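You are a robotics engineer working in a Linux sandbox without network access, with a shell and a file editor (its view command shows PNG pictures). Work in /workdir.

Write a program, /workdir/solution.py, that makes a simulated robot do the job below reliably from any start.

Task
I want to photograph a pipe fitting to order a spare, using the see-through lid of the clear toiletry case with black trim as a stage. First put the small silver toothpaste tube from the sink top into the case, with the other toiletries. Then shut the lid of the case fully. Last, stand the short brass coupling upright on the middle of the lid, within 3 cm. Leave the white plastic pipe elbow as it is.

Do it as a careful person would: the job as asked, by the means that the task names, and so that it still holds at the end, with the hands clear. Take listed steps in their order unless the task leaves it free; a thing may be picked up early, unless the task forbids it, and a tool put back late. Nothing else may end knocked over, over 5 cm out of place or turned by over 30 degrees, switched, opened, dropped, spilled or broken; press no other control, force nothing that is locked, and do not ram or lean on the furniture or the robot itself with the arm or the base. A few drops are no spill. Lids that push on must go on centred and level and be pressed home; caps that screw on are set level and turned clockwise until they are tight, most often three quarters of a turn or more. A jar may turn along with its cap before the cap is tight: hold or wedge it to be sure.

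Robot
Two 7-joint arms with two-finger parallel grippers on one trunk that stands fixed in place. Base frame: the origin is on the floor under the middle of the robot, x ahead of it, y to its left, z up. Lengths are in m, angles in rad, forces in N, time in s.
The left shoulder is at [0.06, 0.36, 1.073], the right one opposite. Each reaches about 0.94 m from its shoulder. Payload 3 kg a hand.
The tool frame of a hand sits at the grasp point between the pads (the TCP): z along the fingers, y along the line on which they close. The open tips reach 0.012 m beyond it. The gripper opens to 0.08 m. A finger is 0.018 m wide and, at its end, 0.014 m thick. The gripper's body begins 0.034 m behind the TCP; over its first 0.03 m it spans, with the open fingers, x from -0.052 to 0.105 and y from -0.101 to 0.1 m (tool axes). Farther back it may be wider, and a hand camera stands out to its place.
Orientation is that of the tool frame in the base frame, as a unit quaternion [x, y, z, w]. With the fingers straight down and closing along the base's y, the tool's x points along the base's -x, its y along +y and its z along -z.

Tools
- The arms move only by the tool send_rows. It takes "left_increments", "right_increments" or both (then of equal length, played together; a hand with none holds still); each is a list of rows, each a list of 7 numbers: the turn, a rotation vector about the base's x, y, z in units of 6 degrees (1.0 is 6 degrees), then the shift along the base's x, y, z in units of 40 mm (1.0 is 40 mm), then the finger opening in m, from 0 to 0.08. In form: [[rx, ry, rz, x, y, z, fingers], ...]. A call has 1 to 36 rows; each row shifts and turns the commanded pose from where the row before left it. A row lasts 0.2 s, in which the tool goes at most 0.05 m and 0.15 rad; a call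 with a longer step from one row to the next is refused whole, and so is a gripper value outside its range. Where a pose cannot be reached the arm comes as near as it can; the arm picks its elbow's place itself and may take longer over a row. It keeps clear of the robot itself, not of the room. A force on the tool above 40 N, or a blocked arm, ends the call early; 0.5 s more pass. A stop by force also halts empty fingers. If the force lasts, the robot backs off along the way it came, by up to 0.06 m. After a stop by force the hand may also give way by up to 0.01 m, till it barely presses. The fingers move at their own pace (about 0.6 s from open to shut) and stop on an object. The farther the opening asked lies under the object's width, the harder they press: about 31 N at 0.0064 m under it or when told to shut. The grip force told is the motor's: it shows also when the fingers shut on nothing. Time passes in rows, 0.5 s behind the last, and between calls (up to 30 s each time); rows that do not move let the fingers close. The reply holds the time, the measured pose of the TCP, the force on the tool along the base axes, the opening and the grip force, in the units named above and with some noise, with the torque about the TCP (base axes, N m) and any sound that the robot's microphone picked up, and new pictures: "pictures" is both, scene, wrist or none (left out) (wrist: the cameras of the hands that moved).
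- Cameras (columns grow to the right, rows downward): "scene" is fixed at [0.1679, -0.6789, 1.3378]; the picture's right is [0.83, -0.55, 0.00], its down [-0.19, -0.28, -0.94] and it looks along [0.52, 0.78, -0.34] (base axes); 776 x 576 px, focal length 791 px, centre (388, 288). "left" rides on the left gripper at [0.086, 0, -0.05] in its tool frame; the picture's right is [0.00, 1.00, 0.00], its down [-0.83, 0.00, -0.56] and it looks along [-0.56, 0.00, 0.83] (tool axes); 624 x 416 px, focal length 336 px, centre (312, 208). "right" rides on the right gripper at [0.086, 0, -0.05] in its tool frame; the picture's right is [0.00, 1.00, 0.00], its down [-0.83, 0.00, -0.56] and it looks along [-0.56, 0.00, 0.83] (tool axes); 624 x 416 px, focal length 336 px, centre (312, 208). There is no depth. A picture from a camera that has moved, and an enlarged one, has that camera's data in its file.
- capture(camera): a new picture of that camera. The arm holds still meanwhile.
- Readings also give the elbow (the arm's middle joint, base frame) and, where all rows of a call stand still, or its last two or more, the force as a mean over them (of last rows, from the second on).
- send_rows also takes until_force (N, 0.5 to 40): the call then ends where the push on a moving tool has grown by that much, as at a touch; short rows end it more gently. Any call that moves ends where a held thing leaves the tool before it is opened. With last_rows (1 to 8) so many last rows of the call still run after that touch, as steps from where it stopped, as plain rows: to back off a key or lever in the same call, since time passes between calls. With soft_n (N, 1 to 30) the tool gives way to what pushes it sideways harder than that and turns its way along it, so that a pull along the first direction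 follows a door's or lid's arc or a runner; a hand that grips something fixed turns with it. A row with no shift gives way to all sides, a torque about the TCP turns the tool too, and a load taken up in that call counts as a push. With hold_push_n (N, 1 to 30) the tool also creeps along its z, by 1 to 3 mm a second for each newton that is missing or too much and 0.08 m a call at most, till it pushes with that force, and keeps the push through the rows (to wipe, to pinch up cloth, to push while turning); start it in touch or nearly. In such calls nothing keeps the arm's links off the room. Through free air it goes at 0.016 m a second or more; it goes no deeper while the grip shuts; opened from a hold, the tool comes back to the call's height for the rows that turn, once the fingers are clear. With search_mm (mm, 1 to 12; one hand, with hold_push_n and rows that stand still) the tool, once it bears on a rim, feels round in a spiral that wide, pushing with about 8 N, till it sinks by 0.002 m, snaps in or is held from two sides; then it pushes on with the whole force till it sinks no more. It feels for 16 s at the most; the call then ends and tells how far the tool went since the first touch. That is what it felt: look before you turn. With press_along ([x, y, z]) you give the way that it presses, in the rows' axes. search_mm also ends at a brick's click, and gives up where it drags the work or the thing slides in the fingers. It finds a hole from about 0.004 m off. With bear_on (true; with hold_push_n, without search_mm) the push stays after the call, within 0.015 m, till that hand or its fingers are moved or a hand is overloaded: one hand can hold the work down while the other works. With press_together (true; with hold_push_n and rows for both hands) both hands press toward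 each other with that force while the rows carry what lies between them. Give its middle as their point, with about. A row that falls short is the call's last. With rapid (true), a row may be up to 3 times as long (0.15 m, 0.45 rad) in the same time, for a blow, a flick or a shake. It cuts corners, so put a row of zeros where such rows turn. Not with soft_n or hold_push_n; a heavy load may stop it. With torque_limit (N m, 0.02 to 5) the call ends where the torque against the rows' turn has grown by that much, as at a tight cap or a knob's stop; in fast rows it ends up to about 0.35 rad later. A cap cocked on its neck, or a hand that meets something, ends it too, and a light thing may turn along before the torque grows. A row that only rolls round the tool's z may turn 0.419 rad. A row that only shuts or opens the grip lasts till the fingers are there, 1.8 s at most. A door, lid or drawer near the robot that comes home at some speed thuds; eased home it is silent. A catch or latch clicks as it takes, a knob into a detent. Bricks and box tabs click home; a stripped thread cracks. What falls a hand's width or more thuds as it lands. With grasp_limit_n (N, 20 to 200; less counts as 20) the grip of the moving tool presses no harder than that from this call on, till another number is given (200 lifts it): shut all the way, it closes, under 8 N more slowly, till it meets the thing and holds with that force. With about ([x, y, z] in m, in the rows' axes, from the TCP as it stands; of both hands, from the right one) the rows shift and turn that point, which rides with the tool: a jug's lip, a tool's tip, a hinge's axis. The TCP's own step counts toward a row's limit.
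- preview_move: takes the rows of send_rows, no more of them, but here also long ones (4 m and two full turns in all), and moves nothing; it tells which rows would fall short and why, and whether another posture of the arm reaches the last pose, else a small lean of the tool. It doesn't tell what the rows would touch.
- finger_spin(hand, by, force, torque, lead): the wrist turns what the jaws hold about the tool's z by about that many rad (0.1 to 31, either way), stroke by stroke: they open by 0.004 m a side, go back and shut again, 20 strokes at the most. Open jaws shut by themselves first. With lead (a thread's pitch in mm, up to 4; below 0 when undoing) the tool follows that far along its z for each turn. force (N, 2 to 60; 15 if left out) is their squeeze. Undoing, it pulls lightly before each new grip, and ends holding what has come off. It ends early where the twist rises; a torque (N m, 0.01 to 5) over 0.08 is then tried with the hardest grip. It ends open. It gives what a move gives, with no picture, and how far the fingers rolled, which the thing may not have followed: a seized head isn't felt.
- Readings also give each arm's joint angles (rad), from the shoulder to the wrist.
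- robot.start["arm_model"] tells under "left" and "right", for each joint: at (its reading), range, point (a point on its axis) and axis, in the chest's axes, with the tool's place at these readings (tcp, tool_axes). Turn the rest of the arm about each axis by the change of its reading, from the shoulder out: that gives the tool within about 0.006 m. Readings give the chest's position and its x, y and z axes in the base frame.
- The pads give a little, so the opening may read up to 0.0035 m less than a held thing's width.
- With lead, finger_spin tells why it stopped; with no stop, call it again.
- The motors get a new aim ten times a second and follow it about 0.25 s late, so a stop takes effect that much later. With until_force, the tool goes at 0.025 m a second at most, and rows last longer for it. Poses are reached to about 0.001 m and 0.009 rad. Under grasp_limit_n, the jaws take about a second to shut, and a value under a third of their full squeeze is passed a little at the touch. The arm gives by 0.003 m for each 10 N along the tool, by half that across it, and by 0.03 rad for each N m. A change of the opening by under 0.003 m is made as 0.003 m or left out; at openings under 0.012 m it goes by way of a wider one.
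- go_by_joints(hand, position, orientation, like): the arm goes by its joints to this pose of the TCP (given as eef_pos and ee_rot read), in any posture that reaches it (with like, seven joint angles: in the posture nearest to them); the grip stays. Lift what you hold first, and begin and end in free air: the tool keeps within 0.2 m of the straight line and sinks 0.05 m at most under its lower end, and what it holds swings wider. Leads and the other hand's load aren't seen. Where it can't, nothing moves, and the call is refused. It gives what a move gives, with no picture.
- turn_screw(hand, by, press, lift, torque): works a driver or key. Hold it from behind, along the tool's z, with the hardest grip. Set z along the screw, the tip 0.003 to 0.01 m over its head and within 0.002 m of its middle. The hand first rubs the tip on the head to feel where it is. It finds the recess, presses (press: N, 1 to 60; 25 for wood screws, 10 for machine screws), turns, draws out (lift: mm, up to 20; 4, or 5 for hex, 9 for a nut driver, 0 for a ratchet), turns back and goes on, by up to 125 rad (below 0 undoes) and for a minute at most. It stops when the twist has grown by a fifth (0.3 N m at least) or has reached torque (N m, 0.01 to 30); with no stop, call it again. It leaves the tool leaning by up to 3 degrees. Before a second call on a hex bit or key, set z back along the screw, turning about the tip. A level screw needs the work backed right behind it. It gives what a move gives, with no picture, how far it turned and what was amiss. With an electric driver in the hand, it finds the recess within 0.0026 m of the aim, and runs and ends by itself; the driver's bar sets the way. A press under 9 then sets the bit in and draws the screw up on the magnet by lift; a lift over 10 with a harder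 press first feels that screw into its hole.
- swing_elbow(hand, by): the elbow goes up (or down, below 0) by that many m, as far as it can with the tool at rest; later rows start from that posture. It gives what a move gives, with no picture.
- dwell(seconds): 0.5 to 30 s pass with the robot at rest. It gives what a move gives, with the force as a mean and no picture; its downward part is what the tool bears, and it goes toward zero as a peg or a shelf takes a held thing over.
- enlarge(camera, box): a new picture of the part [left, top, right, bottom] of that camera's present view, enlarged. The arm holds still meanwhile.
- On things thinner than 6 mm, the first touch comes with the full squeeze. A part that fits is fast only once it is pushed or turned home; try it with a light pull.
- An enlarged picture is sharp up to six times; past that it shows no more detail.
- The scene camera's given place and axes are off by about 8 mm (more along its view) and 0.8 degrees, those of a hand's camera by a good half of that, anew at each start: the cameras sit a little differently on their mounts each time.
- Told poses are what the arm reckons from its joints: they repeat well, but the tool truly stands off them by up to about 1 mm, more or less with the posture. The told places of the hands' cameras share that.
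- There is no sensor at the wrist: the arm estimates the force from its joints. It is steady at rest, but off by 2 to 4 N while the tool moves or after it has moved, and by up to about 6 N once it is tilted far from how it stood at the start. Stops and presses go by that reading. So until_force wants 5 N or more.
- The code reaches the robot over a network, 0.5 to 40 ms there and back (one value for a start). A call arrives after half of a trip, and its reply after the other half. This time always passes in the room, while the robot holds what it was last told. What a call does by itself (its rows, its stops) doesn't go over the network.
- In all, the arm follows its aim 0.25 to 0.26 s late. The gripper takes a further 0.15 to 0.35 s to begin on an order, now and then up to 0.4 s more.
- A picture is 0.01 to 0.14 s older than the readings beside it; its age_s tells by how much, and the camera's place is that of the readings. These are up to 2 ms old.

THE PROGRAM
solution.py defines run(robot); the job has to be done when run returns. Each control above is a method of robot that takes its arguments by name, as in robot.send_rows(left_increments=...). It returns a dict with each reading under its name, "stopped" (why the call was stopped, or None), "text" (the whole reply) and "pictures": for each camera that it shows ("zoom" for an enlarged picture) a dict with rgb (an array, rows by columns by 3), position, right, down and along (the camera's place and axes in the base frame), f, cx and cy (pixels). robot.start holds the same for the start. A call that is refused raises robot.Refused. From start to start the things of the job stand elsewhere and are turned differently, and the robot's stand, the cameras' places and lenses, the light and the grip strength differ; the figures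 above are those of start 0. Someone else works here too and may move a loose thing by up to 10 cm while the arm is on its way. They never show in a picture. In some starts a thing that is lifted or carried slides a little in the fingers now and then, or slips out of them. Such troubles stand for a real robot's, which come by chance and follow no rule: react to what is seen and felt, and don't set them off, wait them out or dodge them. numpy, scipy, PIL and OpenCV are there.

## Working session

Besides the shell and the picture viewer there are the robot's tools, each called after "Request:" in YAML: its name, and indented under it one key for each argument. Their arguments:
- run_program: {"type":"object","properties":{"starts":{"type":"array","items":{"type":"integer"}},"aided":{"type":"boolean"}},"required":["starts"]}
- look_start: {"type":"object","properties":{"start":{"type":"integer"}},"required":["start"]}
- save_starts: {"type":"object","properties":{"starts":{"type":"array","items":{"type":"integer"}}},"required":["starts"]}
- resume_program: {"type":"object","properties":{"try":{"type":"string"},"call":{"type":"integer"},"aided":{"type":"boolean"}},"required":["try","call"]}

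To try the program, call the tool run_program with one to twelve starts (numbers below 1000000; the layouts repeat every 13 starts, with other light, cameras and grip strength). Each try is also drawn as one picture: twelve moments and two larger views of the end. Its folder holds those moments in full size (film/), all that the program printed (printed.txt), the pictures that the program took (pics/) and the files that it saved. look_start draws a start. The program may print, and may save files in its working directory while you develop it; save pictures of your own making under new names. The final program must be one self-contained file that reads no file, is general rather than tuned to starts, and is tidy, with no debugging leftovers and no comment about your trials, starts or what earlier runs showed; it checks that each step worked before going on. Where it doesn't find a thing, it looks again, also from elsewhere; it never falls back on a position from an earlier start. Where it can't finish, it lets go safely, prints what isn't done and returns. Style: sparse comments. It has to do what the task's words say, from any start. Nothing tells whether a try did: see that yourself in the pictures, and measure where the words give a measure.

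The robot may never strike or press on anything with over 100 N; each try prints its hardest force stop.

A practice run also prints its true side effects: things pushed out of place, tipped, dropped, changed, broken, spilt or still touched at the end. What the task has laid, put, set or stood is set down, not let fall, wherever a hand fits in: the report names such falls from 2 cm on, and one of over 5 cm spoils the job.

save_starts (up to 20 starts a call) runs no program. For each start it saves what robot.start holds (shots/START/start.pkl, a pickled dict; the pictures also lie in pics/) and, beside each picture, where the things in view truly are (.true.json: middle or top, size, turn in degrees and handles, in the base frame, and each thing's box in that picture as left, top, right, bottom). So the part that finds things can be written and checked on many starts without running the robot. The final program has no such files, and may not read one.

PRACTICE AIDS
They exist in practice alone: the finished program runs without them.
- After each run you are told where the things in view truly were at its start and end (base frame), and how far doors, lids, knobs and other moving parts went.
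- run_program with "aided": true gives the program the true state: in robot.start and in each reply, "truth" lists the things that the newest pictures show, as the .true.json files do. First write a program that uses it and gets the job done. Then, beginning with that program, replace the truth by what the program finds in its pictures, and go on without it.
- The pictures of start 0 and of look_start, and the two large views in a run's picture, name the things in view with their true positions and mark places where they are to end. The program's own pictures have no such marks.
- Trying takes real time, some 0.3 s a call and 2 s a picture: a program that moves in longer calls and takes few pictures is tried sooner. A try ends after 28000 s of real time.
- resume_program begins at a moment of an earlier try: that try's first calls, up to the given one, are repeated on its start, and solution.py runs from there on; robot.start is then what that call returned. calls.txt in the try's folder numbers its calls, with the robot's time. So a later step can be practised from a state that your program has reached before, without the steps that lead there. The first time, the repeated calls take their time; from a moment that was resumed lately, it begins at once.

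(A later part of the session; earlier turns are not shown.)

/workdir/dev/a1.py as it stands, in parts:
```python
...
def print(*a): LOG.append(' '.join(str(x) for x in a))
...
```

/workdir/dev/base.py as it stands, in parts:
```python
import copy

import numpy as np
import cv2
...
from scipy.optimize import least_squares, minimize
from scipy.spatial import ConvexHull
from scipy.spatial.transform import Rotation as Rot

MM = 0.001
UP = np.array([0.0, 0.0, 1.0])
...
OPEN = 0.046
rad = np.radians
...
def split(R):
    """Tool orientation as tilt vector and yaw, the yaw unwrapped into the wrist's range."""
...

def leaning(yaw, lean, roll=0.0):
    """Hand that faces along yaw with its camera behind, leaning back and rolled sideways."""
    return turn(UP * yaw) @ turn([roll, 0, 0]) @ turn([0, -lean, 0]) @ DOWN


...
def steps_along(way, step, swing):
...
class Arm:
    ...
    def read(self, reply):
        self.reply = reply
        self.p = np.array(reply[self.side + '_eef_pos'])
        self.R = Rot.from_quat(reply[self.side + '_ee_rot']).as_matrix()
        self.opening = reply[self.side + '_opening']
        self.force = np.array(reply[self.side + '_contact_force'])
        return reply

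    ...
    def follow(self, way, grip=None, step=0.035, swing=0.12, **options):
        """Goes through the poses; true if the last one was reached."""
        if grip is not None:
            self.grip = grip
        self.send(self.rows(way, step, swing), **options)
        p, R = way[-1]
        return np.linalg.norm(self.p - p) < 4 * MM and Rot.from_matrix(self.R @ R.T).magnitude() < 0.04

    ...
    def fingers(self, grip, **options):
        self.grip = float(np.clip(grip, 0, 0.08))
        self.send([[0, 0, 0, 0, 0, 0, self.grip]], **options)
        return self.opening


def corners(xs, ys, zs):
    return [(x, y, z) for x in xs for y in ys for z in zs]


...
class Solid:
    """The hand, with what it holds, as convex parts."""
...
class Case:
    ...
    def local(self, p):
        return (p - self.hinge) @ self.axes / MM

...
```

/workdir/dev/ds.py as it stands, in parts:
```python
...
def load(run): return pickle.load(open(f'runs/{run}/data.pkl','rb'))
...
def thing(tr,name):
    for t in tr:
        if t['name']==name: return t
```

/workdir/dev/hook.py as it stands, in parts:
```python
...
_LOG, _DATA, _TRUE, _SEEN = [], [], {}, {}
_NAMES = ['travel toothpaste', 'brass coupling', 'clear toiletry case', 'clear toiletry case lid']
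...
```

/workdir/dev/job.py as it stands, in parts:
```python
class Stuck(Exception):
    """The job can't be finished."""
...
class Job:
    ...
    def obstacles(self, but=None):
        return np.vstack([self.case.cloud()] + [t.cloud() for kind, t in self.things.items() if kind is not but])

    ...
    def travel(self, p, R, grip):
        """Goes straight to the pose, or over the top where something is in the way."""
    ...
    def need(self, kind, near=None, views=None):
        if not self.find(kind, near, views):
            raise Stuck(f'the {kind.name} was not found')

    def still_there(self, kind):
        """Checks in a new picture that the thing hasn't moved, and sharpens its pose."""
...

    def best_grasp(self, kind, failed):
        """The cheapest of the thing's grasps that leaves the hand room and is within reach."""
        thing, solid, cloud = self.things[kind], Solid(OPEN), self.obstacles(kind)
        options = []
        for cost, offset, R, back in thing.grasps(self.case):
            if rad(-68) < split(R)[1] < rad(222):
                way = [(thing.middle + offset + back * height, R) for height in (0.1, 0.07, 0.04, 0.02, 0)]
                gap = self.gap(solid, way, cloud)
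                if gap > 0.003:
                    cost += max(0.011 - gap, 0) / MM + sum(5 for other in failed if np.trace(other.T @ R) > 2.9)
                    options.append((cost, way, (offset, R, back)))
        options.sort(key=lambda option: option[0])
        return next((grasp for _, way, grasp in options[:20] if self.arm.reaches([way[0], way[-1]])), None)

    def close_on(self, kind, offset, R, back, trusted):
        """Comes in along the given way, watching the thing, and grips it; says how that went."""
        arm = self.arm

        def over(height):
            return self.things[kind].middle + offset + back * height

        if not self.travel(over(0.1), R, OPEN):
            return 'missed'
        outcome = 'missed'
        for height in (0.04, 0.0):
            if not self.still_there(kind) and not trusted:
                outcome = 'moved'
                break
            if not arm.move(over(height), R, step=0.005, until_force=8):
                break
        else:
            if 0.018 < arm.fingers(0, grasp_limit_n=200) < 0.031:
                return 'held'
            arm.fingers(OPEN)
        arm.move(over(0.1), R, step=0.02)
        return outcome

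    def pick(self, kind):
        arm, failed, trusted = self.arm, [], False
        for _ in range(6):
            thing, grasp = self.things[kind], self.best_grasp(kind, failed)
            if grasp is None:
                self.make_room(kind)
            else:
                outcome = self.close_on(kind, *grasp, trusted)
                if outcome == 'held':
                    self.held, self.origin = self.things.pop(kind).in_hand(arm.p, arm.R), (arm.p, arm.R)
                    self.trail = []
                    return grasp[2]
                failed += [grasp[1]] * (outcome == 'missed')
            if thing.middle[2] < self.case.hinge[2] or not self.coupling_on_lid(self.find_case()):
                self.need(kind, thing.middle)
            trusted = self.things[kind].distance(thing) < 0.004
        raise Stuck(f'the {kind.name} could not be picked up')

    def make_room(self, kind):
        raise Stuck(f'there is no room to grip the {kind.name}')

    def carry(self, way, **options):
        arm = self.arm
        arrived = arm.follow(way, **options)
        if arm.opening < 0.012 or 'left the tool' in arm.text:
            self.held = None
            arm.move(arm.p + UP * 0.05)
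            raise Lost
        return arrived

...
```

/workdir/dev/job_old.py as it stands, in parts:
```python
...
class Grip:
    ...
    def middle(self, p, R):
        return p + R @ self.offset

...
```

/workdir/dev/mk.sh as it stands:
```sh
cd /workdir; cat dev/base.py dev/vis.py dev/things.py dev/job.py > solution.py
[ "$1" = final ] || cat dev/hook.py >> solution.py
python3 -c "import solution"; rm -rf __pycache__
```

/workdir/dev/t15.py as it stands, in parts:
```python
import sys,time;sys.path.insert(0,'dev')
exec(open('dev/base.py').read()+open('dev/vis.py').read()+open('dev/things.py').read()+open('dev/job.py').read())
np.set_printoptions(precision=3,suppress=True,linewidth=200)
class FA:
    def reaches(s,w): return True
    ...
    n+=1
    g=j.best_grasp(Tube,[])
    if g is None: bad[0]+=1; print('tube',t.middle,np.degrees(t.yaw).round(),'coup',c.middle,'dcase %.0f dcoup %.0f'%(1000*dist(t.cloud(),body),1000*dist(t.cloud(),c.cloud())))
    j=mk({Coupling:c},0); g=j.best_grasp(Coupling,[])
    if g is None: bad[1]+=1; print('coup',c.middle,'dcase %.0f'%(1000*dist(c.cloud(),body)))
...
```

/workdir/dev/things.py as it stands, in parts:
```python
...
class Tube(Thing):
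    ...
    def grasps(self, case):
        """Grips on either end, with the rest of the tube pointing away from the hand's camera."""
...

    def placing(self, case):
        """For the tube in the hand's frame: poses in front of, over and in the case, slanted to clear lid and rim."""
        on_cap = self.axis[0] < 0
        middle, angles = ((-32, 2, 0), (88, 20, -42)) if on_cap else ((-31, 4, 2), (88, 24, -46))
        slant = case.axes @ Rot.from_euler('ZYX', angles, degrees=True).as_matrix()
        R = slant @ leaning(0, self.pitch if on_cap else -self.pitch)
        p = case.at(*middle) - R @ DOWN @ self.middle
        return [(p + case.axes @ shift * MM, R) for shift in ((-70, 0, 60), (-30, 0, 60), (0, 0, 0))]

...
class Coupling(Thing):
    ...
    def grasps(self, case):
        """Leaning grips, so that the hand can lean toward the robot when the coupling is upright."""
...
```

```bash
cd /workdir && python3 - <<'E'
def sub(f,a,b):
    s=open(f).read(); assert s.count(a)==1,(f,a,s.count(a)); open(f,'w').write(s.replace(a,b))
def between(f,a,b,new):
    s=open(f).read(); i=s.index(a); j=s.index(b,i); open(f,'w').write(s[:i]+new+s[j:])
J='dev/job.py'
between(J,'    def best_grasp(','    def close_on(','''    def clear_grasps(self, thing, room):
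        """The thing's grasps that leave the hand that much room, each with its cost and its way in."""
        solid, cloud = Solid(OPEN), self.obstacles(type(thing))
        for cost, offset, R, back in thing.grasps(self.case):
            way = [(thing.middle + offset + back * height, R) for height in (0.1, 0.07, 0.04, 0.02, 0)]
            gap = self.gap(solid, way, cloud) if suits_wrist(R) else 0
            if gap > room:
                yield cost + max(0.011 - gap, 0) / MM, way, (offset, R, back)

    def best_grasp(self, thing, failed):
        options = sorted(self.clear_grasps(thing, 0.003),
                         key=lambda o: o[0] + sum(5 for R in failed if np.trace(R.T @ o[1][0][1]) > 2.9))
        return next((grasp for _, way, grasp in options[:20] if self.arm.reaches([way[0], way[-1]])), None)

''')
sub(J,'''            thing, grasp = self.things[kind], self.best_grasp(kind, failed)
            if grasp is None:
                self.make_room(kind)
''','''            thing = self.things[kind]
            grasp = self.best_grasp(thing, failed)
            if grasp is None:
                self.make_room(thing)
''')
between(J,'    def make_room(','    def carry(','''    def way_to_room(self, tube):
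        """Poses in which the fingertips, on top of the tube, draw it along the counter to where it can be gripped."""
        solid, cloud = Solid(OPEN), self.obstacles(Tube)
        moves = [np.array([x, 0, 0, spin, 0]) for x in np.arange(-0.15, 0.1, 0.03) for spin in rad(np.arange(-75, 76, 25))]
        for move in sorted(moves, key=lambda move: np.hypot(move[0], 0.1 * move[3])):
            tubes = [Tube(tube.pose + share * move) for share in np.linspace(0, 1, 7)]
            gaps = [cdist(t.cloud(), cloud).min() for t in tubes]
            supported = self.case.hinge[0] - tubes[-1].middle[0] < 0.33 or move[0] >= 0
            if supported and min(gaps) > min(gaps[0] - MM, 0.008) and next(self.clear_grasps(tubes[-1], 0.008), None):
                for lean, side in product(rad([15, 0, 30]), (1, -1)):
                    way = [t.pressed(side, lean) for t in tubes]
                    way.insert(0, (way[0][0] + UP * 0.07, way[0][1]))
                    if all(suits_wrist(R) for _, R in way) and self.gap(solid, way, cloud) > 0.004:
                        return way

    def make_room(self, thing):
        arm, way = self.arm, isinstance(thing, Tube) and self.way_to_room(thing)
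        if not way:
            raise Stuck(f'there is no room to grip the {thing.name}')
        if self.travel(*way[0], OPEN) and self.still_there(Tube):
            arm.move(*way[1], step=0.005, until_force=8)
            if np.linalg.norm(arm.p - way[1][0]) < 0.006:
                arm.follow(way[1:2] * 3 + way[2:], step=0.005, swing=0.05, hold_push_n=8, press_along=[0, 0, -1])
            arm.move(arm.p + UP * 0.07, step=0.02)

''')
sub('dev/things.py','''    def placing(self, case):
        """For the tube in''','''    def pressed(self, side, lean):
        """The hand's pose with both open fingertips on the tube's top."""
        R = leaning(self.yaw + side * np.pi / 2, lean)
        return self.middle - 0.012 * self.axis + UP * 0.011 - R @ [0.009 * np.sign(lean), 0, 0.012], R

    def placing(self, case):
        """For the tube in''')
sub('dev/base.py','''def leaning(''','''def suits_wrist(R):
    return rad(-68) < split(R)[1] < rad(222)


def leaning(''')
sub('dev/base.py','import copy\n','import copy\nfrom itertools import product\n')
sub('dev/base.py','from scipy.spatial import ConvexHull\n','from scipy.spatial import ConvexHull\nfrom scipy.spatial.distance import cdist\n')
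sub('dev/base.py','    return [(x, y, z) for x in xs for y in ys for z in zs]','    return list(product(xs, ys, zs))')
s=open('dev/t15.py').read()
s=s.replace("g=j.best_grasp(Tube,[])","g=j.best_grasp(t,[])").replace("j.best_grasp(Coupling,[])","j.best_grasp(c,[])").replace("if g is None: bad[0]+=1; print('tube',","if g is None: t0=time.time(); w=j.way_to_room(t); bad[0]+=w is None; print('NONE' if w is None else ((w[-1][0]-w[1][0]),np.degrees([split(w[k][1])[1] for k in (1,-1)]).round()),'%.1fs'%(time.time()-t0),'tube',")
open('dev/t15.py','w').write(s)
E
sh dev/mk.sh; (time python3 dev/t15.py 0 150) > /tmp/o0 2>&1 & (python3 dev/t15.py 1 150) > /tmp/o1 2>&1; wait; cat /tmp/o0 /tmp/o1
```

```text
(array([0.03, 0.  , 0.  ]), array([124., 124.])) 0.1s tube [ 0.549 -0.078  0.855] 34.0 coup [ 0.478 -0.073  0.861] dcase 54 dcoup 19
(array([-0.001, -0.006,  0.   ]), array([69., 44.])) 0.3s tube [ 0.575 -0.09   0.855] 159.0 coup [ 0.486 -0.1    0.861] dcase 37 dcoup 17
(array([0.03, 0.  , 0.  ]), array([-9., -9.])) 0.1s tube [ 0.463 -0.021  0.855] -99.0 coup [ 0.416 -0.083  0.861] dcase 162 dcoup 13
(array([-0.005, -0.002,  0.   ]), array([26.,  1.])) 0.3s tube [ 0.637 -0.106  0.855] 116.0 coup [ 0.5   -0.031  0.861] dcase 25 dcoup 82
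(array([-0.03,  0.  ,  0.  ]), array([17., 17.])) 0.1s tube [ 0.608 -0.078  0.855] 107.0 coup [ 0.445 -0.076  0.861] dcase 51 dcoup 130
NONE 1.1s tube [ 0.643 -0.066  0.855] 98.0 coup [ 0.525 -0.093  0.861] dcase 13 dcoup 96
(array([-0.06,  0.  ,  0.  ]), array([11., 11.])) 0.3s tube [ 0.652 -0.103  0.855] 101.0 coup [ 0.518 -0.098  0.861] dcase 16 dcoup 106
(array([-0.04 , -0.005,  0.   ]), array([ 29., -21.])) 0.4s tube [ 0.623 -0.063  0.855] 119.0 coup [ 0.532 -0.019  0.861] dcase 19 dcoup 35
(array([ 0.005, -0.003,  0.   ]), array([  8., -17.])) 0.1s tube [ 0.432 -0.048  0.855] -82.0 coup [ 0.492 -0.093  0.861] dcase 215 dcoup 28
(array([-0.03,  0.  ,  0.  ]), array([-9., -9.])) 0.1s tube [ 0.613 -0.02   0.855] -99.0 coup [ 0.389 -0.093  0.861] dcase 12 dcoup 189
(array([-0.03,  0.  ,  0.  ]), array([1., 1.])) 0.1s tube [ 0.61  -0.019  0.855] 91.0 coup [ 0.524 -0.03   0.861] dcase 26 dcoup 62
(array([-0.03,  0.  ,  0.  ]), array([-2., -2.])) 0.1s tube [ 0.617 -0.034  0.855] -92.0 coup [ 0.387 -0.047  0.861] dcase 18 dcoup 204
(array([-0.03,  0.  ,  0.  ]), array([6., 6.])) 0.1s tube [ 0.621 -0.081  0.855] -84.0 coup [ 0.394 -0.085  0.861] dcase 35 dcoup 201
150 [1, 0]

real	0m53.935s
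user	0m53.707s
sys	0m0.035s
(array([-0.03,  0.  ,  0.  ]), array([7., 7.])) 0.1s tube [ 0.604 -0.08   0.855] 97.0 coup [ 0.532 -0.096  0.861] dcase 52 dcoup 49
NONE 0.3s tube [ 0.651 -0.07   0.855] -74.0 coup [ 0.626 -0.098  0.861] dcase 9 dcoup 8
(array([-0.03,  0.  ,  0.  ]), array([28., 28.])) 0.2s tube [ 0.617 -0.105  0.855] 118.0 coup [ 0.616 -0.022  0.861] dcase 41 dcoup 14
(array([-0.025, -0.001,  0.   ]), array([  5., -20.])) 0.3s tube [ 0.632 -0.068  0.855] -85.0 coup [ 0.386 -0.083  0.861] dcase 21 dcoup 222
(array([ 0.005, -0.002,  0.   ]), array([174., 199.])) 0.1s tube [ 0.54  -0.021  0.855] 84.0 coup [ 0.498 -0.064  0.861] dcase 88 dcoup 13
(array([-0.03,  0.  ,  0.  ]), array([16., 16.])) 0.1s tube [ 0.602 -0.086  0.855] -74.0 coup [ 0.658 -0.076  0.861] dcase 60 dcoup 32
(array([-0.025, -0.003,  0.   ]), array([  8., -17.])) 0.2s tube [ 0.624 -0.067  0.855] -82.0 coup [ 0.48  -0.016  0.861] dcase 32 dcoup 111
NONE 0.4s tube [ 0.649 -0.102  0.855] -67.0 coup [ 0.589 -0.107  0.861] dcase 14 dcoup 33
(array([ 0.034, -0.004,  0.   ]), array([146., 171.])) 0.2s tube [ 0.434 -0.043  0.855] 56.0 coup [ 0.382 -0.061  0.861] dcase 169 dcoup 9
(array([-0.03,  0.  ,  0.  ]), array([146., 146.])) 0.1s tube [ 0.474 -0.015  0.855] 56.0 coup [ 0.486 -0.061  0.861] dcase 124 dcoup 11
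(array([-0.03,  0.  ,  0.  ]), array([38., 38.])) 0.2s tube [ 0.632 -0.102  0.855] 128.0 coup [ 0.471 -0.09   0.861] dcase 16 dcoup 100
(array([-0.03,  0.  ,  0.  ]), array([84., 84.])) 0.1s tube [ 0.545 -0.078  0.855] 174.0 coup [ 0.492 -0.026  0.861] dcase 57 dcoup 22
(array([-0.03,  0.  ,  0.  ]), array([27., 27.])) 0.2s tube [ 0.615 -0.015  0.855] 117.0 coup [ 0.511 -0.031  0.861] dcase 18 dcoup 76
150 [2, 0]
```

```bash
cd /workdir && python3 - <<'E'
import json,glob
for s in range(13):
    f=glob.glob(f'shots/{s}/pics/*scene*.true.json')+glob.glob(f'shots/{s}/*scene*.true.json')
    d=json.load(open(f[0])); d=d if isinstance(d,list) else d.get('things',d)
    o={t['name']:t for t in d}
    print(s,[ (o[n].get('centre'),o[n].get('yaw')) if n in o else None for n in ('travel toothpaste','brass coupling')], o['clear toiletry case lid']['pivot'] if 'clear toiletry case lid' in o else None)
E
cat > dev/scen.py <<'E'


_SCEN = {}
def _scen():
    c = _TRUE0.get(_NAMES[0], {}).get('centre')
    return next((v for k, v in _SCEN.items() if c and abs(k[0] - c[0]) + abs(k[1] - c[1]) < 0.003), None)
_TRUE0, _DONE = {}, []
_sv = Job.survey
def _survey(self):
    _TRUE0.update(_TRUE); _sv(self)
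    for k, t in _TRUE.items(): _TRUE0.setdefault(k, t)
    _LOG.append('SCENARIO %s' % (_scen(),))
Job.survey = _survey
_bg = Job.best_grasp
def _best(self, thing, failed):
    if _scen() == 'drag' and isinstance(thing, Tube) and not _DONE:
        _DONE.append(1); cg = self.clear_grasps
        def _cg(t, room):
            return cg(t, room) if t.middle[0] < thing.middle[0] - 0.02 and abs(t.yaw - thing.yaw) > 0.1 else iter(())
        self.clear_grasps = _cg; self.make_room(thing); del self.clear_grasps
        self.need(Tube, thing.middle); thing = self.things[Tube]
    return _bg(self, thing, failed)
Job.best_grasp = _best
_cy = Job.carry
def _carry(self, way, **k):
    s = _scen()
    if isinstance(s, tuple) and not _DONE and type(self.held).__name__ == s[0]:
        poses = steps_along([(self.arm.p, self.arm.R), *way], 0.005, 0.1)
        hit = [i for i, (p, R) in enumerate(poses) if s[1](self.case.local(p))]
        if hit:
            _DONE.append(1); self.arm.follow([w for w in poses[1:hit[0] + 1:3]] + [poses[hit[0]]], step=0.025)
            self.arm.fingers(0.035); self.arm.fingers(0); way = [(self.arm.p, self.arm.R)]
    return _cy(self, way, **k)
Job.carry = _carry
E
cat > dev/mk.sh <<'E'
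cd /workdir; cat dev/base.py dev/vis.py dev/things.py dev/job.py > solution.py
[ "$1" = final ] || cat dev/hook.py >> solution.py
[ "$1" = scen ] && cat dev/scen.py dev/scenlist.py >> solution.py
python3 -c "import solution"; rm -rf __pycache__
E
cat > dev/lg.sh <<'E'
cut -c1-${3:-230} /workdir/runs/$1/log.txt | grep -v '^      pic [0-9]* $' | grep -v 'case_views\|look_over' | awk "NR>${2:-0}"
E
```

```text
0 [([0.582, -0.067, 0.855], 33.0), ([0.446, -0.029, 0.861], -170.0)] [0.794, -0.021, 0.957]
1 [([0.528, -0.056, 0.855], 179.0), ([0.624, -0.009, 0.861], 157.0)] [0.744, 0.029, 0.957]
2 [([0.549, -0.033, 0.855], 159.0), ([0.351, 0.017, 0.861], -38.0)] [0.694, 0.029, 0.957]
3 [([0.553, 0.001, 0.855], 152.0), ([0.441, -0.032, 0.861], -137.0)] [0.744, 0.029, 0.957]
4 [([0.596, -0.009, 0.855], -156.0), ([0.425, -0.038, 0.861], -24.0)] [0.745, 0.029, 0.957]
5 [([0.601, 0.016, 0.855], -172.0), ([0.454, 0.038, 0.861], -11.0)] [0.794, 0.029, 0.957]
6 [([0.467, -0.007, 0.855], -131.0), ([0.557, -0.056, 0.861], 140.0)] [0.744, 0.029, 0.957]
7 [([0.486, 0.0, 0.855], -39.0), ([0.362, -0.055, 0.861], -175.0)] [0.694, 0.029, 0.957]
8 [([0.639, 0.042, 0.855], -60.0), ([0.506, 0.076, 0.861], 158.0)] [0.794, 0.079, 0.957]
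9 [([0.471, -0.012, 0.855], 74.0), ([0.386, -0.048, 0.861], -82.0)] [0.694, 0.029, 0.957]
10 [([0.6, -0.054, 0.855], 14.0), ([0.447, -0.101, 0.861], 3.0)] [0.794, -0.021, 0.957]
11 [([0.539, -0.005, 0.855], -25.0), ([0.645, 0.017, 0.861], -100.0)] [0.744, 0.029, 0.957]
12 [([0.601, 0.004, 0.855], 144.0), ([0.506, 0.031, 0.861], -165.0)] [0.744, 0.029, 0.957]
```

```bash
cd /workdir && cat > dev/scenlist.py <<'E'
_SCEN.update({(0.601, 0.016): 'drag', (0.596, -0.009): ('Tube', lambda l: l[2] > 75), (0.467, -0.007): ('Coupling', lambda l: l[2] > -30),
  (0.486, 0.0): ('Coupling', lambda l: l[2] > 40 and l[0] > -50)})
E
sh dev/mk.sh scen
```

```text
(no output)
```

Request:
run_program:
  starts: [8,5,4,6,7]
  aided: true

```text
start 8: the program ran to its end; ended at 141 s after 93 calls; force stops 0; side effects: none; picture: runs/017_start8/film.png
truly, at the start (base frame, m): travel toothpaste middle [0.639, 0.042, 0.855], turned -60.0 degrees; clear toiletry case middle [0.765, 0.052, 0.907], turned -77.0 degrees; clear toiletry case lid middle [0.804, 0.084, 0.993], turned to 92.3 degrees (shut 0.0, open 95.0); brass coupling middle [0.506, 0.076, 0.861], turned 158.0 degrees; small hairbrush middle [0.737, 0.057, 0.9], turned -78.0 degrees; sink cold tap middle [0.832, 0.247, 0.927], turned to 0.0 degrees (shut 0.0, open 80.0); travel spray middle [0.738, 0.066, 0.876], turned -73.0 degrees; toothbrush case middle [0.768, 0.077, 0.889], turned -72.0 degrees; sink hot tap middle [0.832, 0.365, 0.927], turned to 0.0 degrees (shut 0.0, open 80.0); pop-up rod middle [0.858, 0.306, 0.926], slid to -0.0 (shut 0.0, open 0.03); soap dispenser pump middle [0.806, 0.512, 1.002], slid to -0.0 (shut 0.0, open 0.014)
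truly, at the end (base frame, m): travel toothpaste middle [0.778, 0.076, 0.925], turned 98.0 degrees; clear toiletry case middle [0.771, 0.054, 0.907], turned -78.0 degrees; clear toiletry case lid middle [0.764, 0.075, 0.967], turned to -0.0 degrees (shut 0.0, open 95.0); brass coupling middle [0.765, 0.075, 0.996], turned 74.0 degrees; bathroom window middle [0.956, -0.133, 1.246], slid to 0.0 (shut 0.0, open 0.46); small hairbrush middle [0.742, 0.059, 0.9], turned -78.0 degrees; toothbrush case middle [0.774, 0.079, 0.889], turned -73.0 degrees; travel spray middle [0.743, 0.068, 0.876], turned -73.0 degrees; sink cold tap middle [0.832, 0.247, 0.927], turned to 0.0 degrees (shut 0.0, open 80.0); shower curtain middle [0.372, 0.702, 1.049], its own corners [[0.069, 0.702, 0.171], [0.705, 0.687, 0.171], [0.68, 0.727, 1.93], [0.1, 0.767, 1.93]], 3% lying open; pop-up rod middle [0.858, 0.306, 0.926], slid to -0.0 (shut 0.0, open 0.03)
truly, parts that move: clear toiletry case lid turns from 0 (shut) to 95 (open) degrees: 92.3 at the start, -0 to 92.5 on the way, -0 at the end; sink cold tap turns from 0 (shut) to 80 (open) degrees: 0 at the start, 0 to 0 on the way, 0 at the end; sink hot tap turns from 0 (shut) to 80 (open) degrees: 0 at the start, 0 to 0 on the way, 0 at the end; pop-up rod slides from 0 (shut) to 30 (open) mm: -0 at the start, -0 to -0 on the way, -0 at the end; soap dispenser pump slides from 0 (shut) to 14 (open) mm: -0 at the start, -0 to -0 on the way, -0 at the end; bathroom window slides from 0 (shut) to 460 (open) mm: 0 at the start, 0 to 0 on the way, 0 at the end; air freshener can button slides from 0 (shut) to 4 (open) mm: -0 at the start, -0 to -0 on the way, -0 at the end; pop-up stopper slides from 0 (shut) to 12 (open) mm: 0 at the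 start, 0 to 0 on the way, 0 at the end

start 5: the program ran to its end; ended at 144 s after 91 calls; force stops 0; side effects: none; picture: runs/017_start5/film.png
truly, at the start (base frame, m): travel toothpaste middle [0.601, 0.016, 0.855], turned -172.0 degrees; clear toiletry case middle [0.765, 0.002, 0.907], turned -77.0 degrees; clear toiletry case lid middle [0.804, 0.034, 0.993], turned to 92.3 degrees (shut 0.0, open 95.0); brass coupling middle [0.454, 0.038, 0.861], turned -11.0 degrees; air freshener can button middle [0.453, -0.507, 0.968], slid to -0.0 (shut 0.0, open 0.004)
truly, at the end (base frame, m): travel toothpaste middle [0.781, 0.023, 0.925], turned -83.0 degrees; clear toiletry case middle [0.77, 0.001, 0.907], turned -77.0 degrees; clear toiletry case lid middle [0.763, 0.023, 0.967], turned to -0.0 degrees (shut 0.0, open 95.0); brass coupling middle [0.76, 0.022, 0.996], turned -11.0 degrees; bathroom window middle [0.956, -0.183, 1.246], slid to 0.0 (shut 0.0, open 0.46); small hairbrush middle [0.742, 0.007, 0.9], turned -77.0 degrees; toothbrush case middle [0.774, 0.027, 0.889], turned -72.0 degrees; travel spray middle [0.742, 0.015, 0.876], turned -73.0 degrees; shower curtain middle [0.372, 0.651, 1.049], its own corners [[0.069, 0.652, 0.171], [0.705, 0.637, 0.171], [0.68, 0.677, 1.93], [0.1, 0.717, 1.93]], 3% lying open; sink cold tap middle [0.832, 0.196, 0.927], turned to 0.0 degrees (shut 0.0, open 80.0); pop-up rod middle [0.858, 0.256, 0.926], slid to -0.0 (shut 0.0, open 0.03)
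truly, parts that move: clear toiletry case lid turns from 0 (shut) to 95 (open) degrees: 92.3 at the start, 0 to 92.4 on the way, -0 at the end; air freshener can button slides from 0 (shut) to 4 (open) mm: -0 at the start, -0 to -0 on the way, -0 at the end; bathroom window slides from 0 (shut) to 460 (open) mm: 0 at the start, 0 to 0 on the way, 0 at the end; sink cold tap turns from 0 (shut) to 80 (open) degrees: 0 at the start, 0 to 0 on the way, 0 at the end; pop-up rod slides from 0 (shut) to 30 (open) mm: -0 at the start, -0 to -0 on the way, -0 at the end; sink hot tap turns from 0 (shut) to 80 (open) degrees: 0 at the start, 0 to 0 on the way, 0 at the end; pop-up stopper slides from 0 (shut) to 12 (open) mm: 0 at the start, 0 to 0 on the way, 0 at the end; flush lever turns from 0 (shut) to 28 (open) degrees: -0 at the start, -0 to -0 on the way, -0 at the end

start 4: the program ran to its end; ended at 74 s after 48 calls; force stops 0; side effects: none; picture: runs/017_start4/film.png
truly, at the start (base frame, m): travel toothpaste middle [0.596, -0.009, 0.855], turned -156.0 degrees; clear toiletry case middle [0.716, 0.002, 0.907], turned -78.0 degrees; clear toiletry case lid middle [0.756, 0.033, 0.993], turned to 92.3 degrees (shut 0.0, open 95.0); brass coupling middle [0.425, -0.038, 0.861], turned -24.0 degrees; soap dispenser pump middle [0.756, 0.462, 1.002], slid to -0.0 (shut 0.0, open 0.014); sink hot tap middle [0.782, 0.315, 0.927], turned to 0.0 degrees (shut 0.0, open 80.0); sink cold tap middle [0.782, 0.197, 0.927], turned to 0.0 degrees (shut 0.0, open 80.0); pop-up rod middle [0.808, 0.256, 0.926], slid to -0.0 (shut 0.0, open 0.03); soap dispenser middle [0.764, 0.457, 0.919], turned -125.0 degrees; oval sponge middle [0.773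, 0.381, 0.877]; bathroom window middle [0.906, -0.183, 1.246], slid to 0.0 (shut 0.0, open 0.46); small hairbrush middle [0.688, 0.008, 0.899], turned -79.0 degrees; palm brush middle [0.762, 0.529, 0.902], turned -90.0 degrees; toothbrush case middle [0.721, 0.026, 0.889], turned -73.0 degrees; travel spray middle [0.69, 0.017, 0.876], turned -72.0 degrees; plastic pipe elbow middle [0.541, 0.515, 0.855], turned -90.0 degrees
truly, at the end (base frame, m): travel toothpaste middle [0.579, 0.22, 0.733], turned -11.0 degrees; clear toiletry case middle [0.716, 0.002, 0.907], turned -78.0 degrees; clear toiletry case lid middle [0.756, 0.033, 0.993], turned to 92.3 degrees (shut 0.0, open 95.0); brass coupling middle [0.425, -0.038, 0.861], turned -24.0 degrees; pop-up stopper middle [0.595, 0.25, 0.733], slid to 0.0003 (shut 0.0, open 0.012); plastic pipe elbow middle [0.541, 0.515, 0.855], turned -90.0 degrees; sink cold tap middle [0.782, 0.197, 0.927], turned to 0.0 degrees (shut 0.0, open 80.0); sink hot tap middle [0.782, 0.315, 0.927], turned to 0.0 degrees (shut 0.0, open 80.0); small hairbrush middle [0.688, 0.008, 0.899], turned -79.0 degrees; pop-up rod middle [0.808, 0.256, 0.927], slid to 0.0009 (shut 0.0, open 0.03); soap dispenser pump middle [0.756, 0.462, 1.002], slid to -0.0 (shut 0.0, open 0.014); oval sponge middle [0.773, 0.381, 0.877]; travel spray middle [0.69, 0.017, 0.876], turned -72.0 degrees; toothbrush case middle [0.721, 0.026, 0.889], turned -73.0 degrees; soap dispenser middle [0.764, 0.457, 0.919], turned -125.0 degrees; shower curtain middle [0.322, 0.652, 1.049], its own corners [[0.019, 0.652, 0.171], [0.655, 0.637, 0.171], [0.63, 0.677, 1.93], [0.05, 0.717, 1.93]], 3% lying open
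truly, parts that move: clear toiletry case lid turns from 0 (shut) to 95 (open) degrees: 92.3 at the start, 92.3 to 92.3 on the way, 92.3 at the end; soap dispenser pump slides from 0 (shut) to 14 (open) mm: -0 at the start, -0 to -0 on the way, -0 at the end; sink hot tap turns from 0 (shut) to 80 (open) degrees: 0 at the start, 0 to 0 on the way, 0 at the end; sink cold tap turns from 0 (shut) to 80 (open) degrees: 0 at the start, 0 to 0 on the way, 0 at the end; pop-up rod slides from 0 (shut) to 30 (open) mm: -0 at the start, -0 to 0.9 on the way, 0.9 at the end; bathroom window slides from 0 (shut) to 460 (open) mm: 0 at the start, 0 to 0 on the way, 0 at the end; pop-up stopper slides from 0 (shut) to 12 (open) mm: 0 at the start, 0 to 0.3 on the way, 0.3 at the end; flush lever turns from 0 (shut) to 28 (open) degrees: -0 at the start, -0 to -0 on the way, -0 at the end
Not done: put the tube into the case, shut the lid, stand the coupling on the lid (there is no room to grip the toothpaste tube).

start 6: the program ran to its end; ended at 216 s after 156 calls; force stops 0; side effects: none; picture: runs/017_start6/film.png
truly, at the start (base frame, m): travel toothpaste middle [0.467, -0.007, 0.855], turned -131.0 degrees; clear toiletry case middle [0.715, 0.002, 0.907], turned -77.0 degrees; clear toiletry case lid middle [0.754, 0.034, 0.993], turned to 92.3 degrees (shut 0.0, open 95.0); brass coupling middle [0.557, -0.056, 0.861], turned 140.0 degrees; bathroom window middle [0.906, -0.183, 1.246], slid to 0.0 (shut 0.0, open 0.46); small hairbrush middle [0.687, 0.007, 0.9], turned -78.0 degrees; sink cold tap middle [0.782, 0.196, 0.927], turned to 0.0 degrees (shut 0.0, open 80.0); sink hot tap middle [0.782, 0.315, 0.927], turned to 0.0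 degrees (shut 0.0, open 80.0); toothbrush case middle [0.718, 0.027, 0.889], turned -72.0 degrees; travel spray middle [0.688, 0.016, 0.876], turned -73.0 degrees; pop-up rod middle [0.808, 0.256, 0.926], slid to -0.0 (shut 0.0, open 0.03); soap dispenser pump middle [0.756, 0.462, 1.002], slid to -0.0 (shut 0.0, open 0.014)
truly, at the end (base frame, m): travel toothpaste middle [0.73, 0.025, 0.925], turned -86.0 degrees; clear toiletry case middle [0.72, 0.005, 0.907], turned -77.0 degrees; clear toiletry case lid middle [0.713, 0.027, 0.967], turned to -0.0 degrees (shut 0.0, open 95.0); brass coupling middle [0.709, 0.023, 0.996], turned 141.0 degrees; bathroom window middle [0.906, -0.183, 1.246], slid to 0.0 (shut 0.0, open 0.46); small hairbrush middle [0.691, 0.011, 0.9], turned -78.0 degrees; toothbrush case middle [0.723, 0.03, 0.889], turned -73.0 degrees; travel spray middle [0.693, 0.02, 0.876], turned -74.0 degrees; sink cold tap middle [0.782, 0.196, 0.927], turned to 0.0 degrees (shut 0.0, open 80.0); shower curtain middle [0.322, 0.651, 1.049], its own corners [[0.019, 0.652, 0.171], [0.655, 0.637, 0.171], [0.63, 0.677, 1.93], [0.05, 0.717, 1.93]], 3% lying open; pop-up rod middle [0.808, 0.256, 0.926], slid to -0.0 (shut 0.0, open 0.03)
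truly, parts that move: clear toiletry case lid turns from 0 (shut) to 95 (open) degrees: 92.3 at the start, -0 to 92.3 on the way, -0 at the end; bathroom window slides from 0 (shut) to 460 (open) mm: 0 at the start, 0 to 0 on the way, 0 at the end; sink cold tap turns from 0 (shut) to 80 (open) degrees: 0 at the start, 0 to 0 on the way, 0 at the end; sink hot tap turns from 0 (shut) to 80 (open) degrees: 0 at the start, 0 to 0 on the way, 0 at the end; pop-up rod slides from 0 (shut) to 30 (open) mm: -0 at the start, -0 to -0 on the way, -0 at the end; soap dispenser pump slides from 0 (shut) to 14 (open) mm: -0 at the start, -0 to -0 on the way, -0 at the end; pop-up stopper slides from 0 (shut) to 12 (open) mm: 0 at the start, 0 to 0 on the way, 0 at the end; flush lever turns from 0 (shut) to 28 (open) degrees: -0 at the start, -0 to -0 on the way, -0 at the end

start 7: the program ran to its end; ended at 141 s after 96 calls; force stops 0; side effects: none; picture: runs/017_start7/film.png
truly, at the start (base frame, m): travel toothpaste middle [0.486, 0.0, 0.855], turned -39.0 degrees; clear toiletry case middle [0.665, 0.002, 0.907], turned -77.0 degrees; clear toiletry case lid middle [0.704, 0.034, 0.993], turned to 92.3 degrees (shut 0.0, open 95.0); brass coupling middle [0.362, -0.055, 0.861], turned -175.0 degrees; bathroom window middle [0.856, -0.183, 1.246], slid to 0.0 (shut 0.0, open 0.46); soap dispenser pump middle [0.706, 0.462, 1.002], slid to -0.0 (shut 0.0, open 0.014); sink hot tap middle [0.732, 0.315, 0.927], turned to 0.0 degrees (shut 0.0, open 80.0); sink cold tap middle [0.732, 0.196, 0.927], turned to 0.0 degrees (shut 0.0, open 80.0); pop-up rod middle [0.758, 0.256, 0.926], slid to -0.0 (shut 0.0, open 0.03); soap dispenser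 middle [0.714, 0.457, 0.919], turned -125.0 degrees; small hairbrush middle [0.637, 0.007, 0.9], turned -78.0 degrees; oval sponge middle [0.723, 0.381, 0.877]; toothbrush case middle [0.668, 0.027, 0.889], turned -72.0 degrees; travel spray middle [0.638, 0.016, 0.876], turned -73.0 degrees; plastic pipe elbow middle [0.492, 0.514, 0.855], turned -90.0 degrees
truly, at the end (base frame, m): travel toothpaste middle [0.668, 0.02, 0.925], turned 100.0 degrees; clear toiletry case middle [0.669, 0.002, 0.907], turned -77.0 degrees; clear toiletry case lid middle [0.662, 0.024, 0.967], turned to -0.0 degrees (shut 0.0, open 95.0); brass coupling middle [0.652, 0.019, 0.996], turned -163.0 degrees; bathroom window middle [0.856, -0.183, 1.246], slid to 0.0 (shut 0.0, open 0.46); small hairbrush middle [0.641, 0.008, 0.9], turned -77.0 degrees; toothbrush case middle [0.672, 0.027, 0.889], turned -72.0 degrees; travel spray middle [0.642, 0.016, 0.876], turned -73.0 degrees; sink cold tap middle [0.732, 0.196, 0.927], turned to 0.0 degrees (shut 0.0, open 80.0); shower curtain middle [0.272, 0.651, 1.049], its own corners [[-0.031, 0.652, 0.171], [0.605, 0.637, 0.171], [0.58, 0.677, 1.93], [0.0, 0.717, 1.93]], 3% lying open; pop-up rod middle [0.758, 0.256, 0.926], slid to -0.0 (shut 0.0, open 0.03); soap dispenser pump middle [0.706, 0.462, 1.002], slid to -0.0 (shut 0.0, open 0.014)
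truly, parts that move: clear toiletry case lid turns from 0 (shut) to 95 (open) degrees: 92.3 at the start, -0 to 92.4 on the way, -0 at the end; bathroom window slides from 0 (shut) to 460 (open) mm: 0 at the start, 0 to 0 on the way, 0 at the end; soap dispenser pump slides from 0 (shut) to 14 (open) mm: -0 at the start, -0 to -0 on the way, -0 at the end; sink hot tap turns from 0 (shut) to 80 (open) degrees: 0 at the start, 0 to 0 on the way, 0 at the end; sink cold tap turns from 0 (shut) to 80 (open) degrees: 0 at the start, 0 to 0 on the way, 0 at the end; pop-up rod slides from 0 (shut) to 30 (open) mm: -0 at the start, -0 to -0 on the way, -0 at the end; flush lever turns from 0 (shut) to 28 (open) degrees: -0 at the start, -0 to -0 on the way, -0 at the end; pop-up stopper slides from 0 (shut) to 12 (open) mm: 0 at the start, 0 to 0 on the way, 0 at the end
```

```bash
cd /workdir; sh dev/lg.sh 017_start5 6 | head -16; echo; sh dev/lg.sh 017_start4 12; echo; sh dev/lg.sh 017_start6 40 200 | grep -v "press_lid\|swing_lid\|still_there" | head -50
```

```text
SCENARIO drag
 34.2 make_room<pick           [0.6133 0.0192 0.9528] t30 y98 F[-2. -0. -2.] op 0.0461  
      still_there -> True: Tube [0.6017 0.0158 0.8566] [-172.    0.] m0.31 ERR [ 0.7 -0.2  1.6]
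 38.0 make_room<pick           [0.6134 0.0194 0.8823] t30 y98 F[1. 0. 1.] op 0.0461  
 41.5 make_room<pick           [0.5845 0.0149 0.8813] t30 y73 F[ 2. -2.  8.] op 0.0459 toothpaste [0.573, 0.02, 0.855] 174.0 0 
 42.8 make_room<pick           [0.5827 0.0139 0.9465] t30 y73 F[-0. -2. -1.] op 0.0461  
      find -> True: Tube [0.5734 0.0201 0.8566] [174.   0.] m0.37 ERR [0.4 0.1 1.6]
 58.2 close_on<pick            [0.5145 0.0267 0.9616] t15 y-6 F[ 1.  1. -1.] op 0.0461  
      still_there -> True: Tube [0.5729 0.0203 0.8566] [174.   0.] m0.47 ERR [-0.1  0.3  1.6]
 61.3 close_on<pick            [0.5133 0.0273 0.9017] t15 y-6 F[2. 1. 0.] op 0.0461  
      still_there -> True: Tube [0.5729 0.0205 0.8566] [174.   0.] m0.56 ERR [-0.1  0.5  1.6]
 63.7 close_on<pick            [0.5135 0.0275 0.8617] t15 y-6 F[-1.  1. -1.] op 0.0461  
 65.5 close_on<pick            [0.5135 0.0274 0.8617] t15 y-6 F[-1.  2. -1.] op 0.0218 toothpaste [0.573, 0.021, 0.855] 174.0 0 
      close_on -> held: Tube [0.5729 0.0205 0.8566] [174.   0.] m0.56 ERR [-0.1 -0.5  1.6]
 67.7 bring<pack_tube          [ 0.5602 -0.0049  0.8718] t15 y-6 F[-0.  0. -0.] op 0.0218 INHAND [-0. -1. -2.] exp 174 0 toothpaste [0.62, -0.012, 0.865] 174.0 0 
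      has_slid -> False: held [ 56.6   0.  -20.2] m0.00

 39.6 close_on<pick            [ 0.5419 -0.0328  0.8614] t15 y24 F[ 2.  2. -1.] op 0.0214  
      close_on -> held: 
 43.1 bring<pack_tube          [ 0.5161 -0.0337  0.9617] t15 y24 F[ 2.  0. -1.] op 0.0214 INHAND [-0. -1. -1.] exp -156 0 toothpaste [0.571, -0.01, 0.955] -156.0 0 
      has_slid -> False: held [ 56.4   0.  -21.2] m0.00
 46.8 bring<pack_tube          [ 0.5879 -0.0401  1.0324] t28 y72 F[ 4.  2. -2.] op 0.0214 INHAND [-0.  0. -1.] exp -111 24 toothpaste [0.612, 0.015, 1.027] -111.0 24 
 47.9 bring<pack_tube          [ 0.5873 -0.0395  1.0325] t28 y72 F[ 2.  3. -1.] op 0.0355 INHAND [  41.  204. -177.] exp -111 24 toothpaste [0.53, 0.142, 0.8] -89.0 68 heard: thud
 49.0 bring<pack_tube          [ 0.5873 -0.0395  1.0324] t28 y72 F[ 2.  3. -1.] op 0.0 INHAND [ 110.  215. -267.] exp -111 24 toothpaste [0.579, 0.22, 0.733] -11.0 13 
 49.7 bring<pack_tube          [ 0.5873 -0.0395  1.0324] t28 y72 F[ 2.  3. -1.] op 0.0 INHAND [ 110.  215. -267.] exp -111 24  
 50.6 bring<pack_tube          [ 0.5876 -0.0395  1.0826] t28 y72 F[ 2.  2. -5.] op 0.0  
      find_case -> : case [0.7452 0.0276 0.9573] 11.9 92.3 m0.55 ERR [ 0.2 -1.4  0.3] -0.0
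      tube_is_in -> False: 
      find -> True: Tube [0.5836 0.2181 0.7152] [-10.  14.] m0.25 ERR [  4.6  -1.9 -17.8]
 73.9 stand_clear              [0.4903 0.2544 1.0152] t6 y0 F[ 3.  0. -1.] op 0.08  

 88.6 close_on<pick            [ 0.5239 -0.0641  0.9605] t20 y12 F[1. 0. 1.] op 0.0455  
 91.5 close_on<pick            [ 0.5438 -0.0604  0.9062] t20 y13 F[-2.  0. -0.] op 0.0455  
 93.9 close_on<pick            [ 0.5563 -0.0574  0.867 ] t20 y13 F[-0.  3.  2.] op 0.0455  
 95.6 close_on<pick            [ 0.5565 -0.0572  0.8669] t20 y12 F[-1.  2.  0.] op 0.023 coupling [0.557, -0.057, 0.861] 141.0 0 
      close_on -> held: Coupling [ 0.556  -0.0574  0.8627] [ 0. 90.] m0.77 ERR [-1.  -0.4  1.7]
 98.3 bring<stand_coupling     [0.6137 0.002  0.8765] t20 y12 F[-3. -1. -1.] op 0.023 INHAND [-0. -0. -2.] exp 102 0 coupling [0.614, 0.002, 0.87] 141.0 0 
      has_slid -> True: held [  6.8   0.  -13.6] m0.80
 99.7 lower<set_down           [0.6139 0.0017 0.8671] t20 y12 F[-1.  1.  1.] op 0.023 INHAND [-8.  0.  7.] exp -89 0 coupling [0.615, 0.002, 0.861] 141.0 0 
101.8 set_down<bring           [ 0.5557 -0.0576  0.8867] t20 y12 F[-1.  2. -1.] op 0.023 INHAND [-7.  0.  8.] exp 102 0 coupling [0.557, -0.057, 0.881] 141.0 0 
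104.2 lower<set_down           [ 0.5572 -0.0573  0.867 ] t20 y12 F[-3.  2.  1.] op 0.023 INHAND [-8.  0.  8.] exp 102 0 coupling [0.558, -0.057, 0.861] 141.0 0 stopped in row 9 (right hand): the force
105.7 let_go<set_down          [ 0.5572 -0.0573  0.867 ] t20 y12 F[-3.  2.  1.] op 0.046 INHAND [-8.  0.  8.] exp 102 0  
107.2 let_go<set_down          [ 0.5334 -0.063   0.9332] t20 y12 F[ 0.  2. -1.] op 0.046  
      find_case -> : case [0.7489 0.0311 0.9564] 12.4 0.2 m0.41 ERR [ 0.9 -0.9 -0.6] 0.2
      coupling_on_lid -> : 
      find -> True: Coupling [ 0.5586 -0.0583  0.8633] [ 0. 90.] m0.63 ERR [ 0.6 -1.3  2.3]
125.1 close_on<pick            [ 0.5243 -0.0645  0.9608] t20 y12 F[-1. -1. -0.] op 0.046  
128.1 close_on<pick            [ 0.5453 -0.0619  0.9063] t20 y12 F[-2.  3.  2.] op 0.046  
130.5 close_on<pick            [ 0.5559 -0.0582  0.8675] t20 y12 F[-2.  2.  1.] op 0.046  
131.6 close_on<pick            [ 0.556  -0.0585  0.8676] t20 y12 F[-2.  1.  1.] op 0.023 coupling [0.558, -0.058, 0.861] 141.0 1 
      close_on -> held: Coupling [ 0.5565 -0.0587  0.8633] [ 0. 90.] m0.70 ERR [-1.5 -0.7  2.3]
134.3 bring<stand_coupling     [0.6141 0.0018 0.877 ] t20 y12 F[-2.  3. -0.] op 0.023 INHAND [ 1. -0. -2.] exp 102 0 coupling [0.616, 0.002, 0.871] 141.0 1 
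      has_slid -> True: held [ 10.4   0.  -16.7] m0.77
135.7 lower<set_down           [0.6145 0.0024 0.8683] t20 y12 F[-1.  3. -0.] op 0.023 INHAND [-10.   0.  10.] exp 102 0 coupling [0.617, 0.003, 0.862] 141.0 0 
137.8 set_down<bring           [ 0.5554 -0.0587  0.888 ] t20 y12 F[0. 3. 1.] op 0.023 INHAND [-10.   0.  10.] exp 102 0 coupling [0.558, -0.058, 0.882] 141.0 0 
140.3 lower<set_down           [ 0.5571 -0.0589  0.8674] t20 y12 F[-0.  1.  0.] op 0.023 INHAND [-11.   0.  10.] exp 102 0 coupling [0.559, -0.058, 0.861] 141.0 0 stopped in row 9 (right hand): the fo
141.5 let_go<set_down          [ 0.5571 -0.0589  0.8674] t20 y12 F[-0.  1. -0.] op 0.046 INHAND [-11.   0.  10.] exp 102 0  
143.0 let_go<set_down          [ 0.5327 -0.0638  0.9327] t20 y12 F[ 0.  3. -1.] op 0.046  
      find_case -> : case [0.7486 0.0312 0.9569] 12.3 0.1 m0.41 ERR [ 0.6 -0.8 -0.1] 0.1
      coupling_on_lid -> : 
      find -> True: Coupling [ 0.5595 -0.0594  0.8634] [ 0. 90.] m0.64 ERR [ 0.5 -1.4  2.4]
161.0 close_on<pick            [ 0.5262 -0.0668  0.9624] t20 y12 F[-2.  1.  0.] op 0.046  
164.2 close_on<pick            [ 0.5462 -0.0628  0.9053] t20 y12 F[-1.  1.  0.] op 0.046  
166.4 close_on<pick            [ 0.5575 -0.0608  0.8674] t20 y13 F[-3.  1. -0.] op 0.046  
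167.5 close_on<pick            [ 0.5575 -0.0607  0.8675] t20 y13 F[-3.  1. -1.] op 0.023 coupling [0.56, -0.06, 0.861] 141.0 0 
      close_on -> held: Coupling [ 0.5577 -0.0598  0.8634] [ 0. 90.] m0.70 ERR [-2.3  0.2  2.4]
170.2 bring<stand_coupling     [0.6141 0.0017 0.8777] t20 y13 F[-3.  1. -1.] op 0.023 INHAND [ 1.  1. -3.] exp -169 0 coupling [0.616, 0.003, 0.871] 141.0 0 
      has_slid -> True: held [  7.7   0.  -14. ] m0.80
171.8 bring<stand_coupling     [0.6139 0.0016 0.9313] t20 y13 F[-2.  2. -2.] op 0.023 INHAND [-8. -0.  7.] exp 69 0 coupling [0.616, 0.002, 0.925] 141.0 0 
172.9 bring<stand_coupling     [0.6139 0.0017 0.9313] t20 y13 F[-2.  2. -1.] op 0.035 INHAND [-29.   0. -52.] exp 69 0 coupling [0.616, 0.002, 0.862] 141.0 0 
174.3 bring<stand_coupling     [0.6139 0.0016 0.9313] t20 y13 F[-2.  2. -2.] op 0.0 INHAND [-29.   0. -53.] exp 69 0 coupling [0.616, 0.002, 0.861] 141.0 0 
175.0 bring<stand_coupling     [0.6139 0.0017 0.9313] t20 y13 F[-2.  2. -2.] op 0.0 INHAND [-29.   0. -53.] exp 69 0  
175.9 bring<stand_coupling     [0.6136 0.002  0.9811] t20 y13 F[-2.  3. -1.] op 0.0  
      find_case -> : case [0.7487 0.0311 0.9565] 12.4 0.1 m0.41 ERR [ 0.7 -0.9 -0.5] 0.1
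      coupling_on_lid -> : 
      find -> True: Coupling [0.6167 0.0013 0.8623] [ 0. 90.] m0.64 ERR [ 0.7 -0.7  1.3]
192.8 close_on<pick            [ 0.5826 -0.0061  0.9614] t20 y12 F[-1.  2.  1.] op 0.046  
196.0 close_on<pick            [ 0.6036 -0.0017  0.9045] t20 y12 F[-3.  3. -1.] op 0.046  
198.2 close_on<pick            [0.6157 0.0007 0.867 ] t20 y12 F[-3.  3.  0.] op 0.046  
200.0 close_on<pick            [0.6157 0.0006 0.867 ] t20 y12 F[-3.  3.  0.] op 0.023 coupling [0.616, 0.001, 0.861] 141.0 1 
      close_on -> held: Coupling [0.6159 0.0009 0.8623] [ 0. 90.] m0.73 ERR [-0.1 -0.1  1.3]
```

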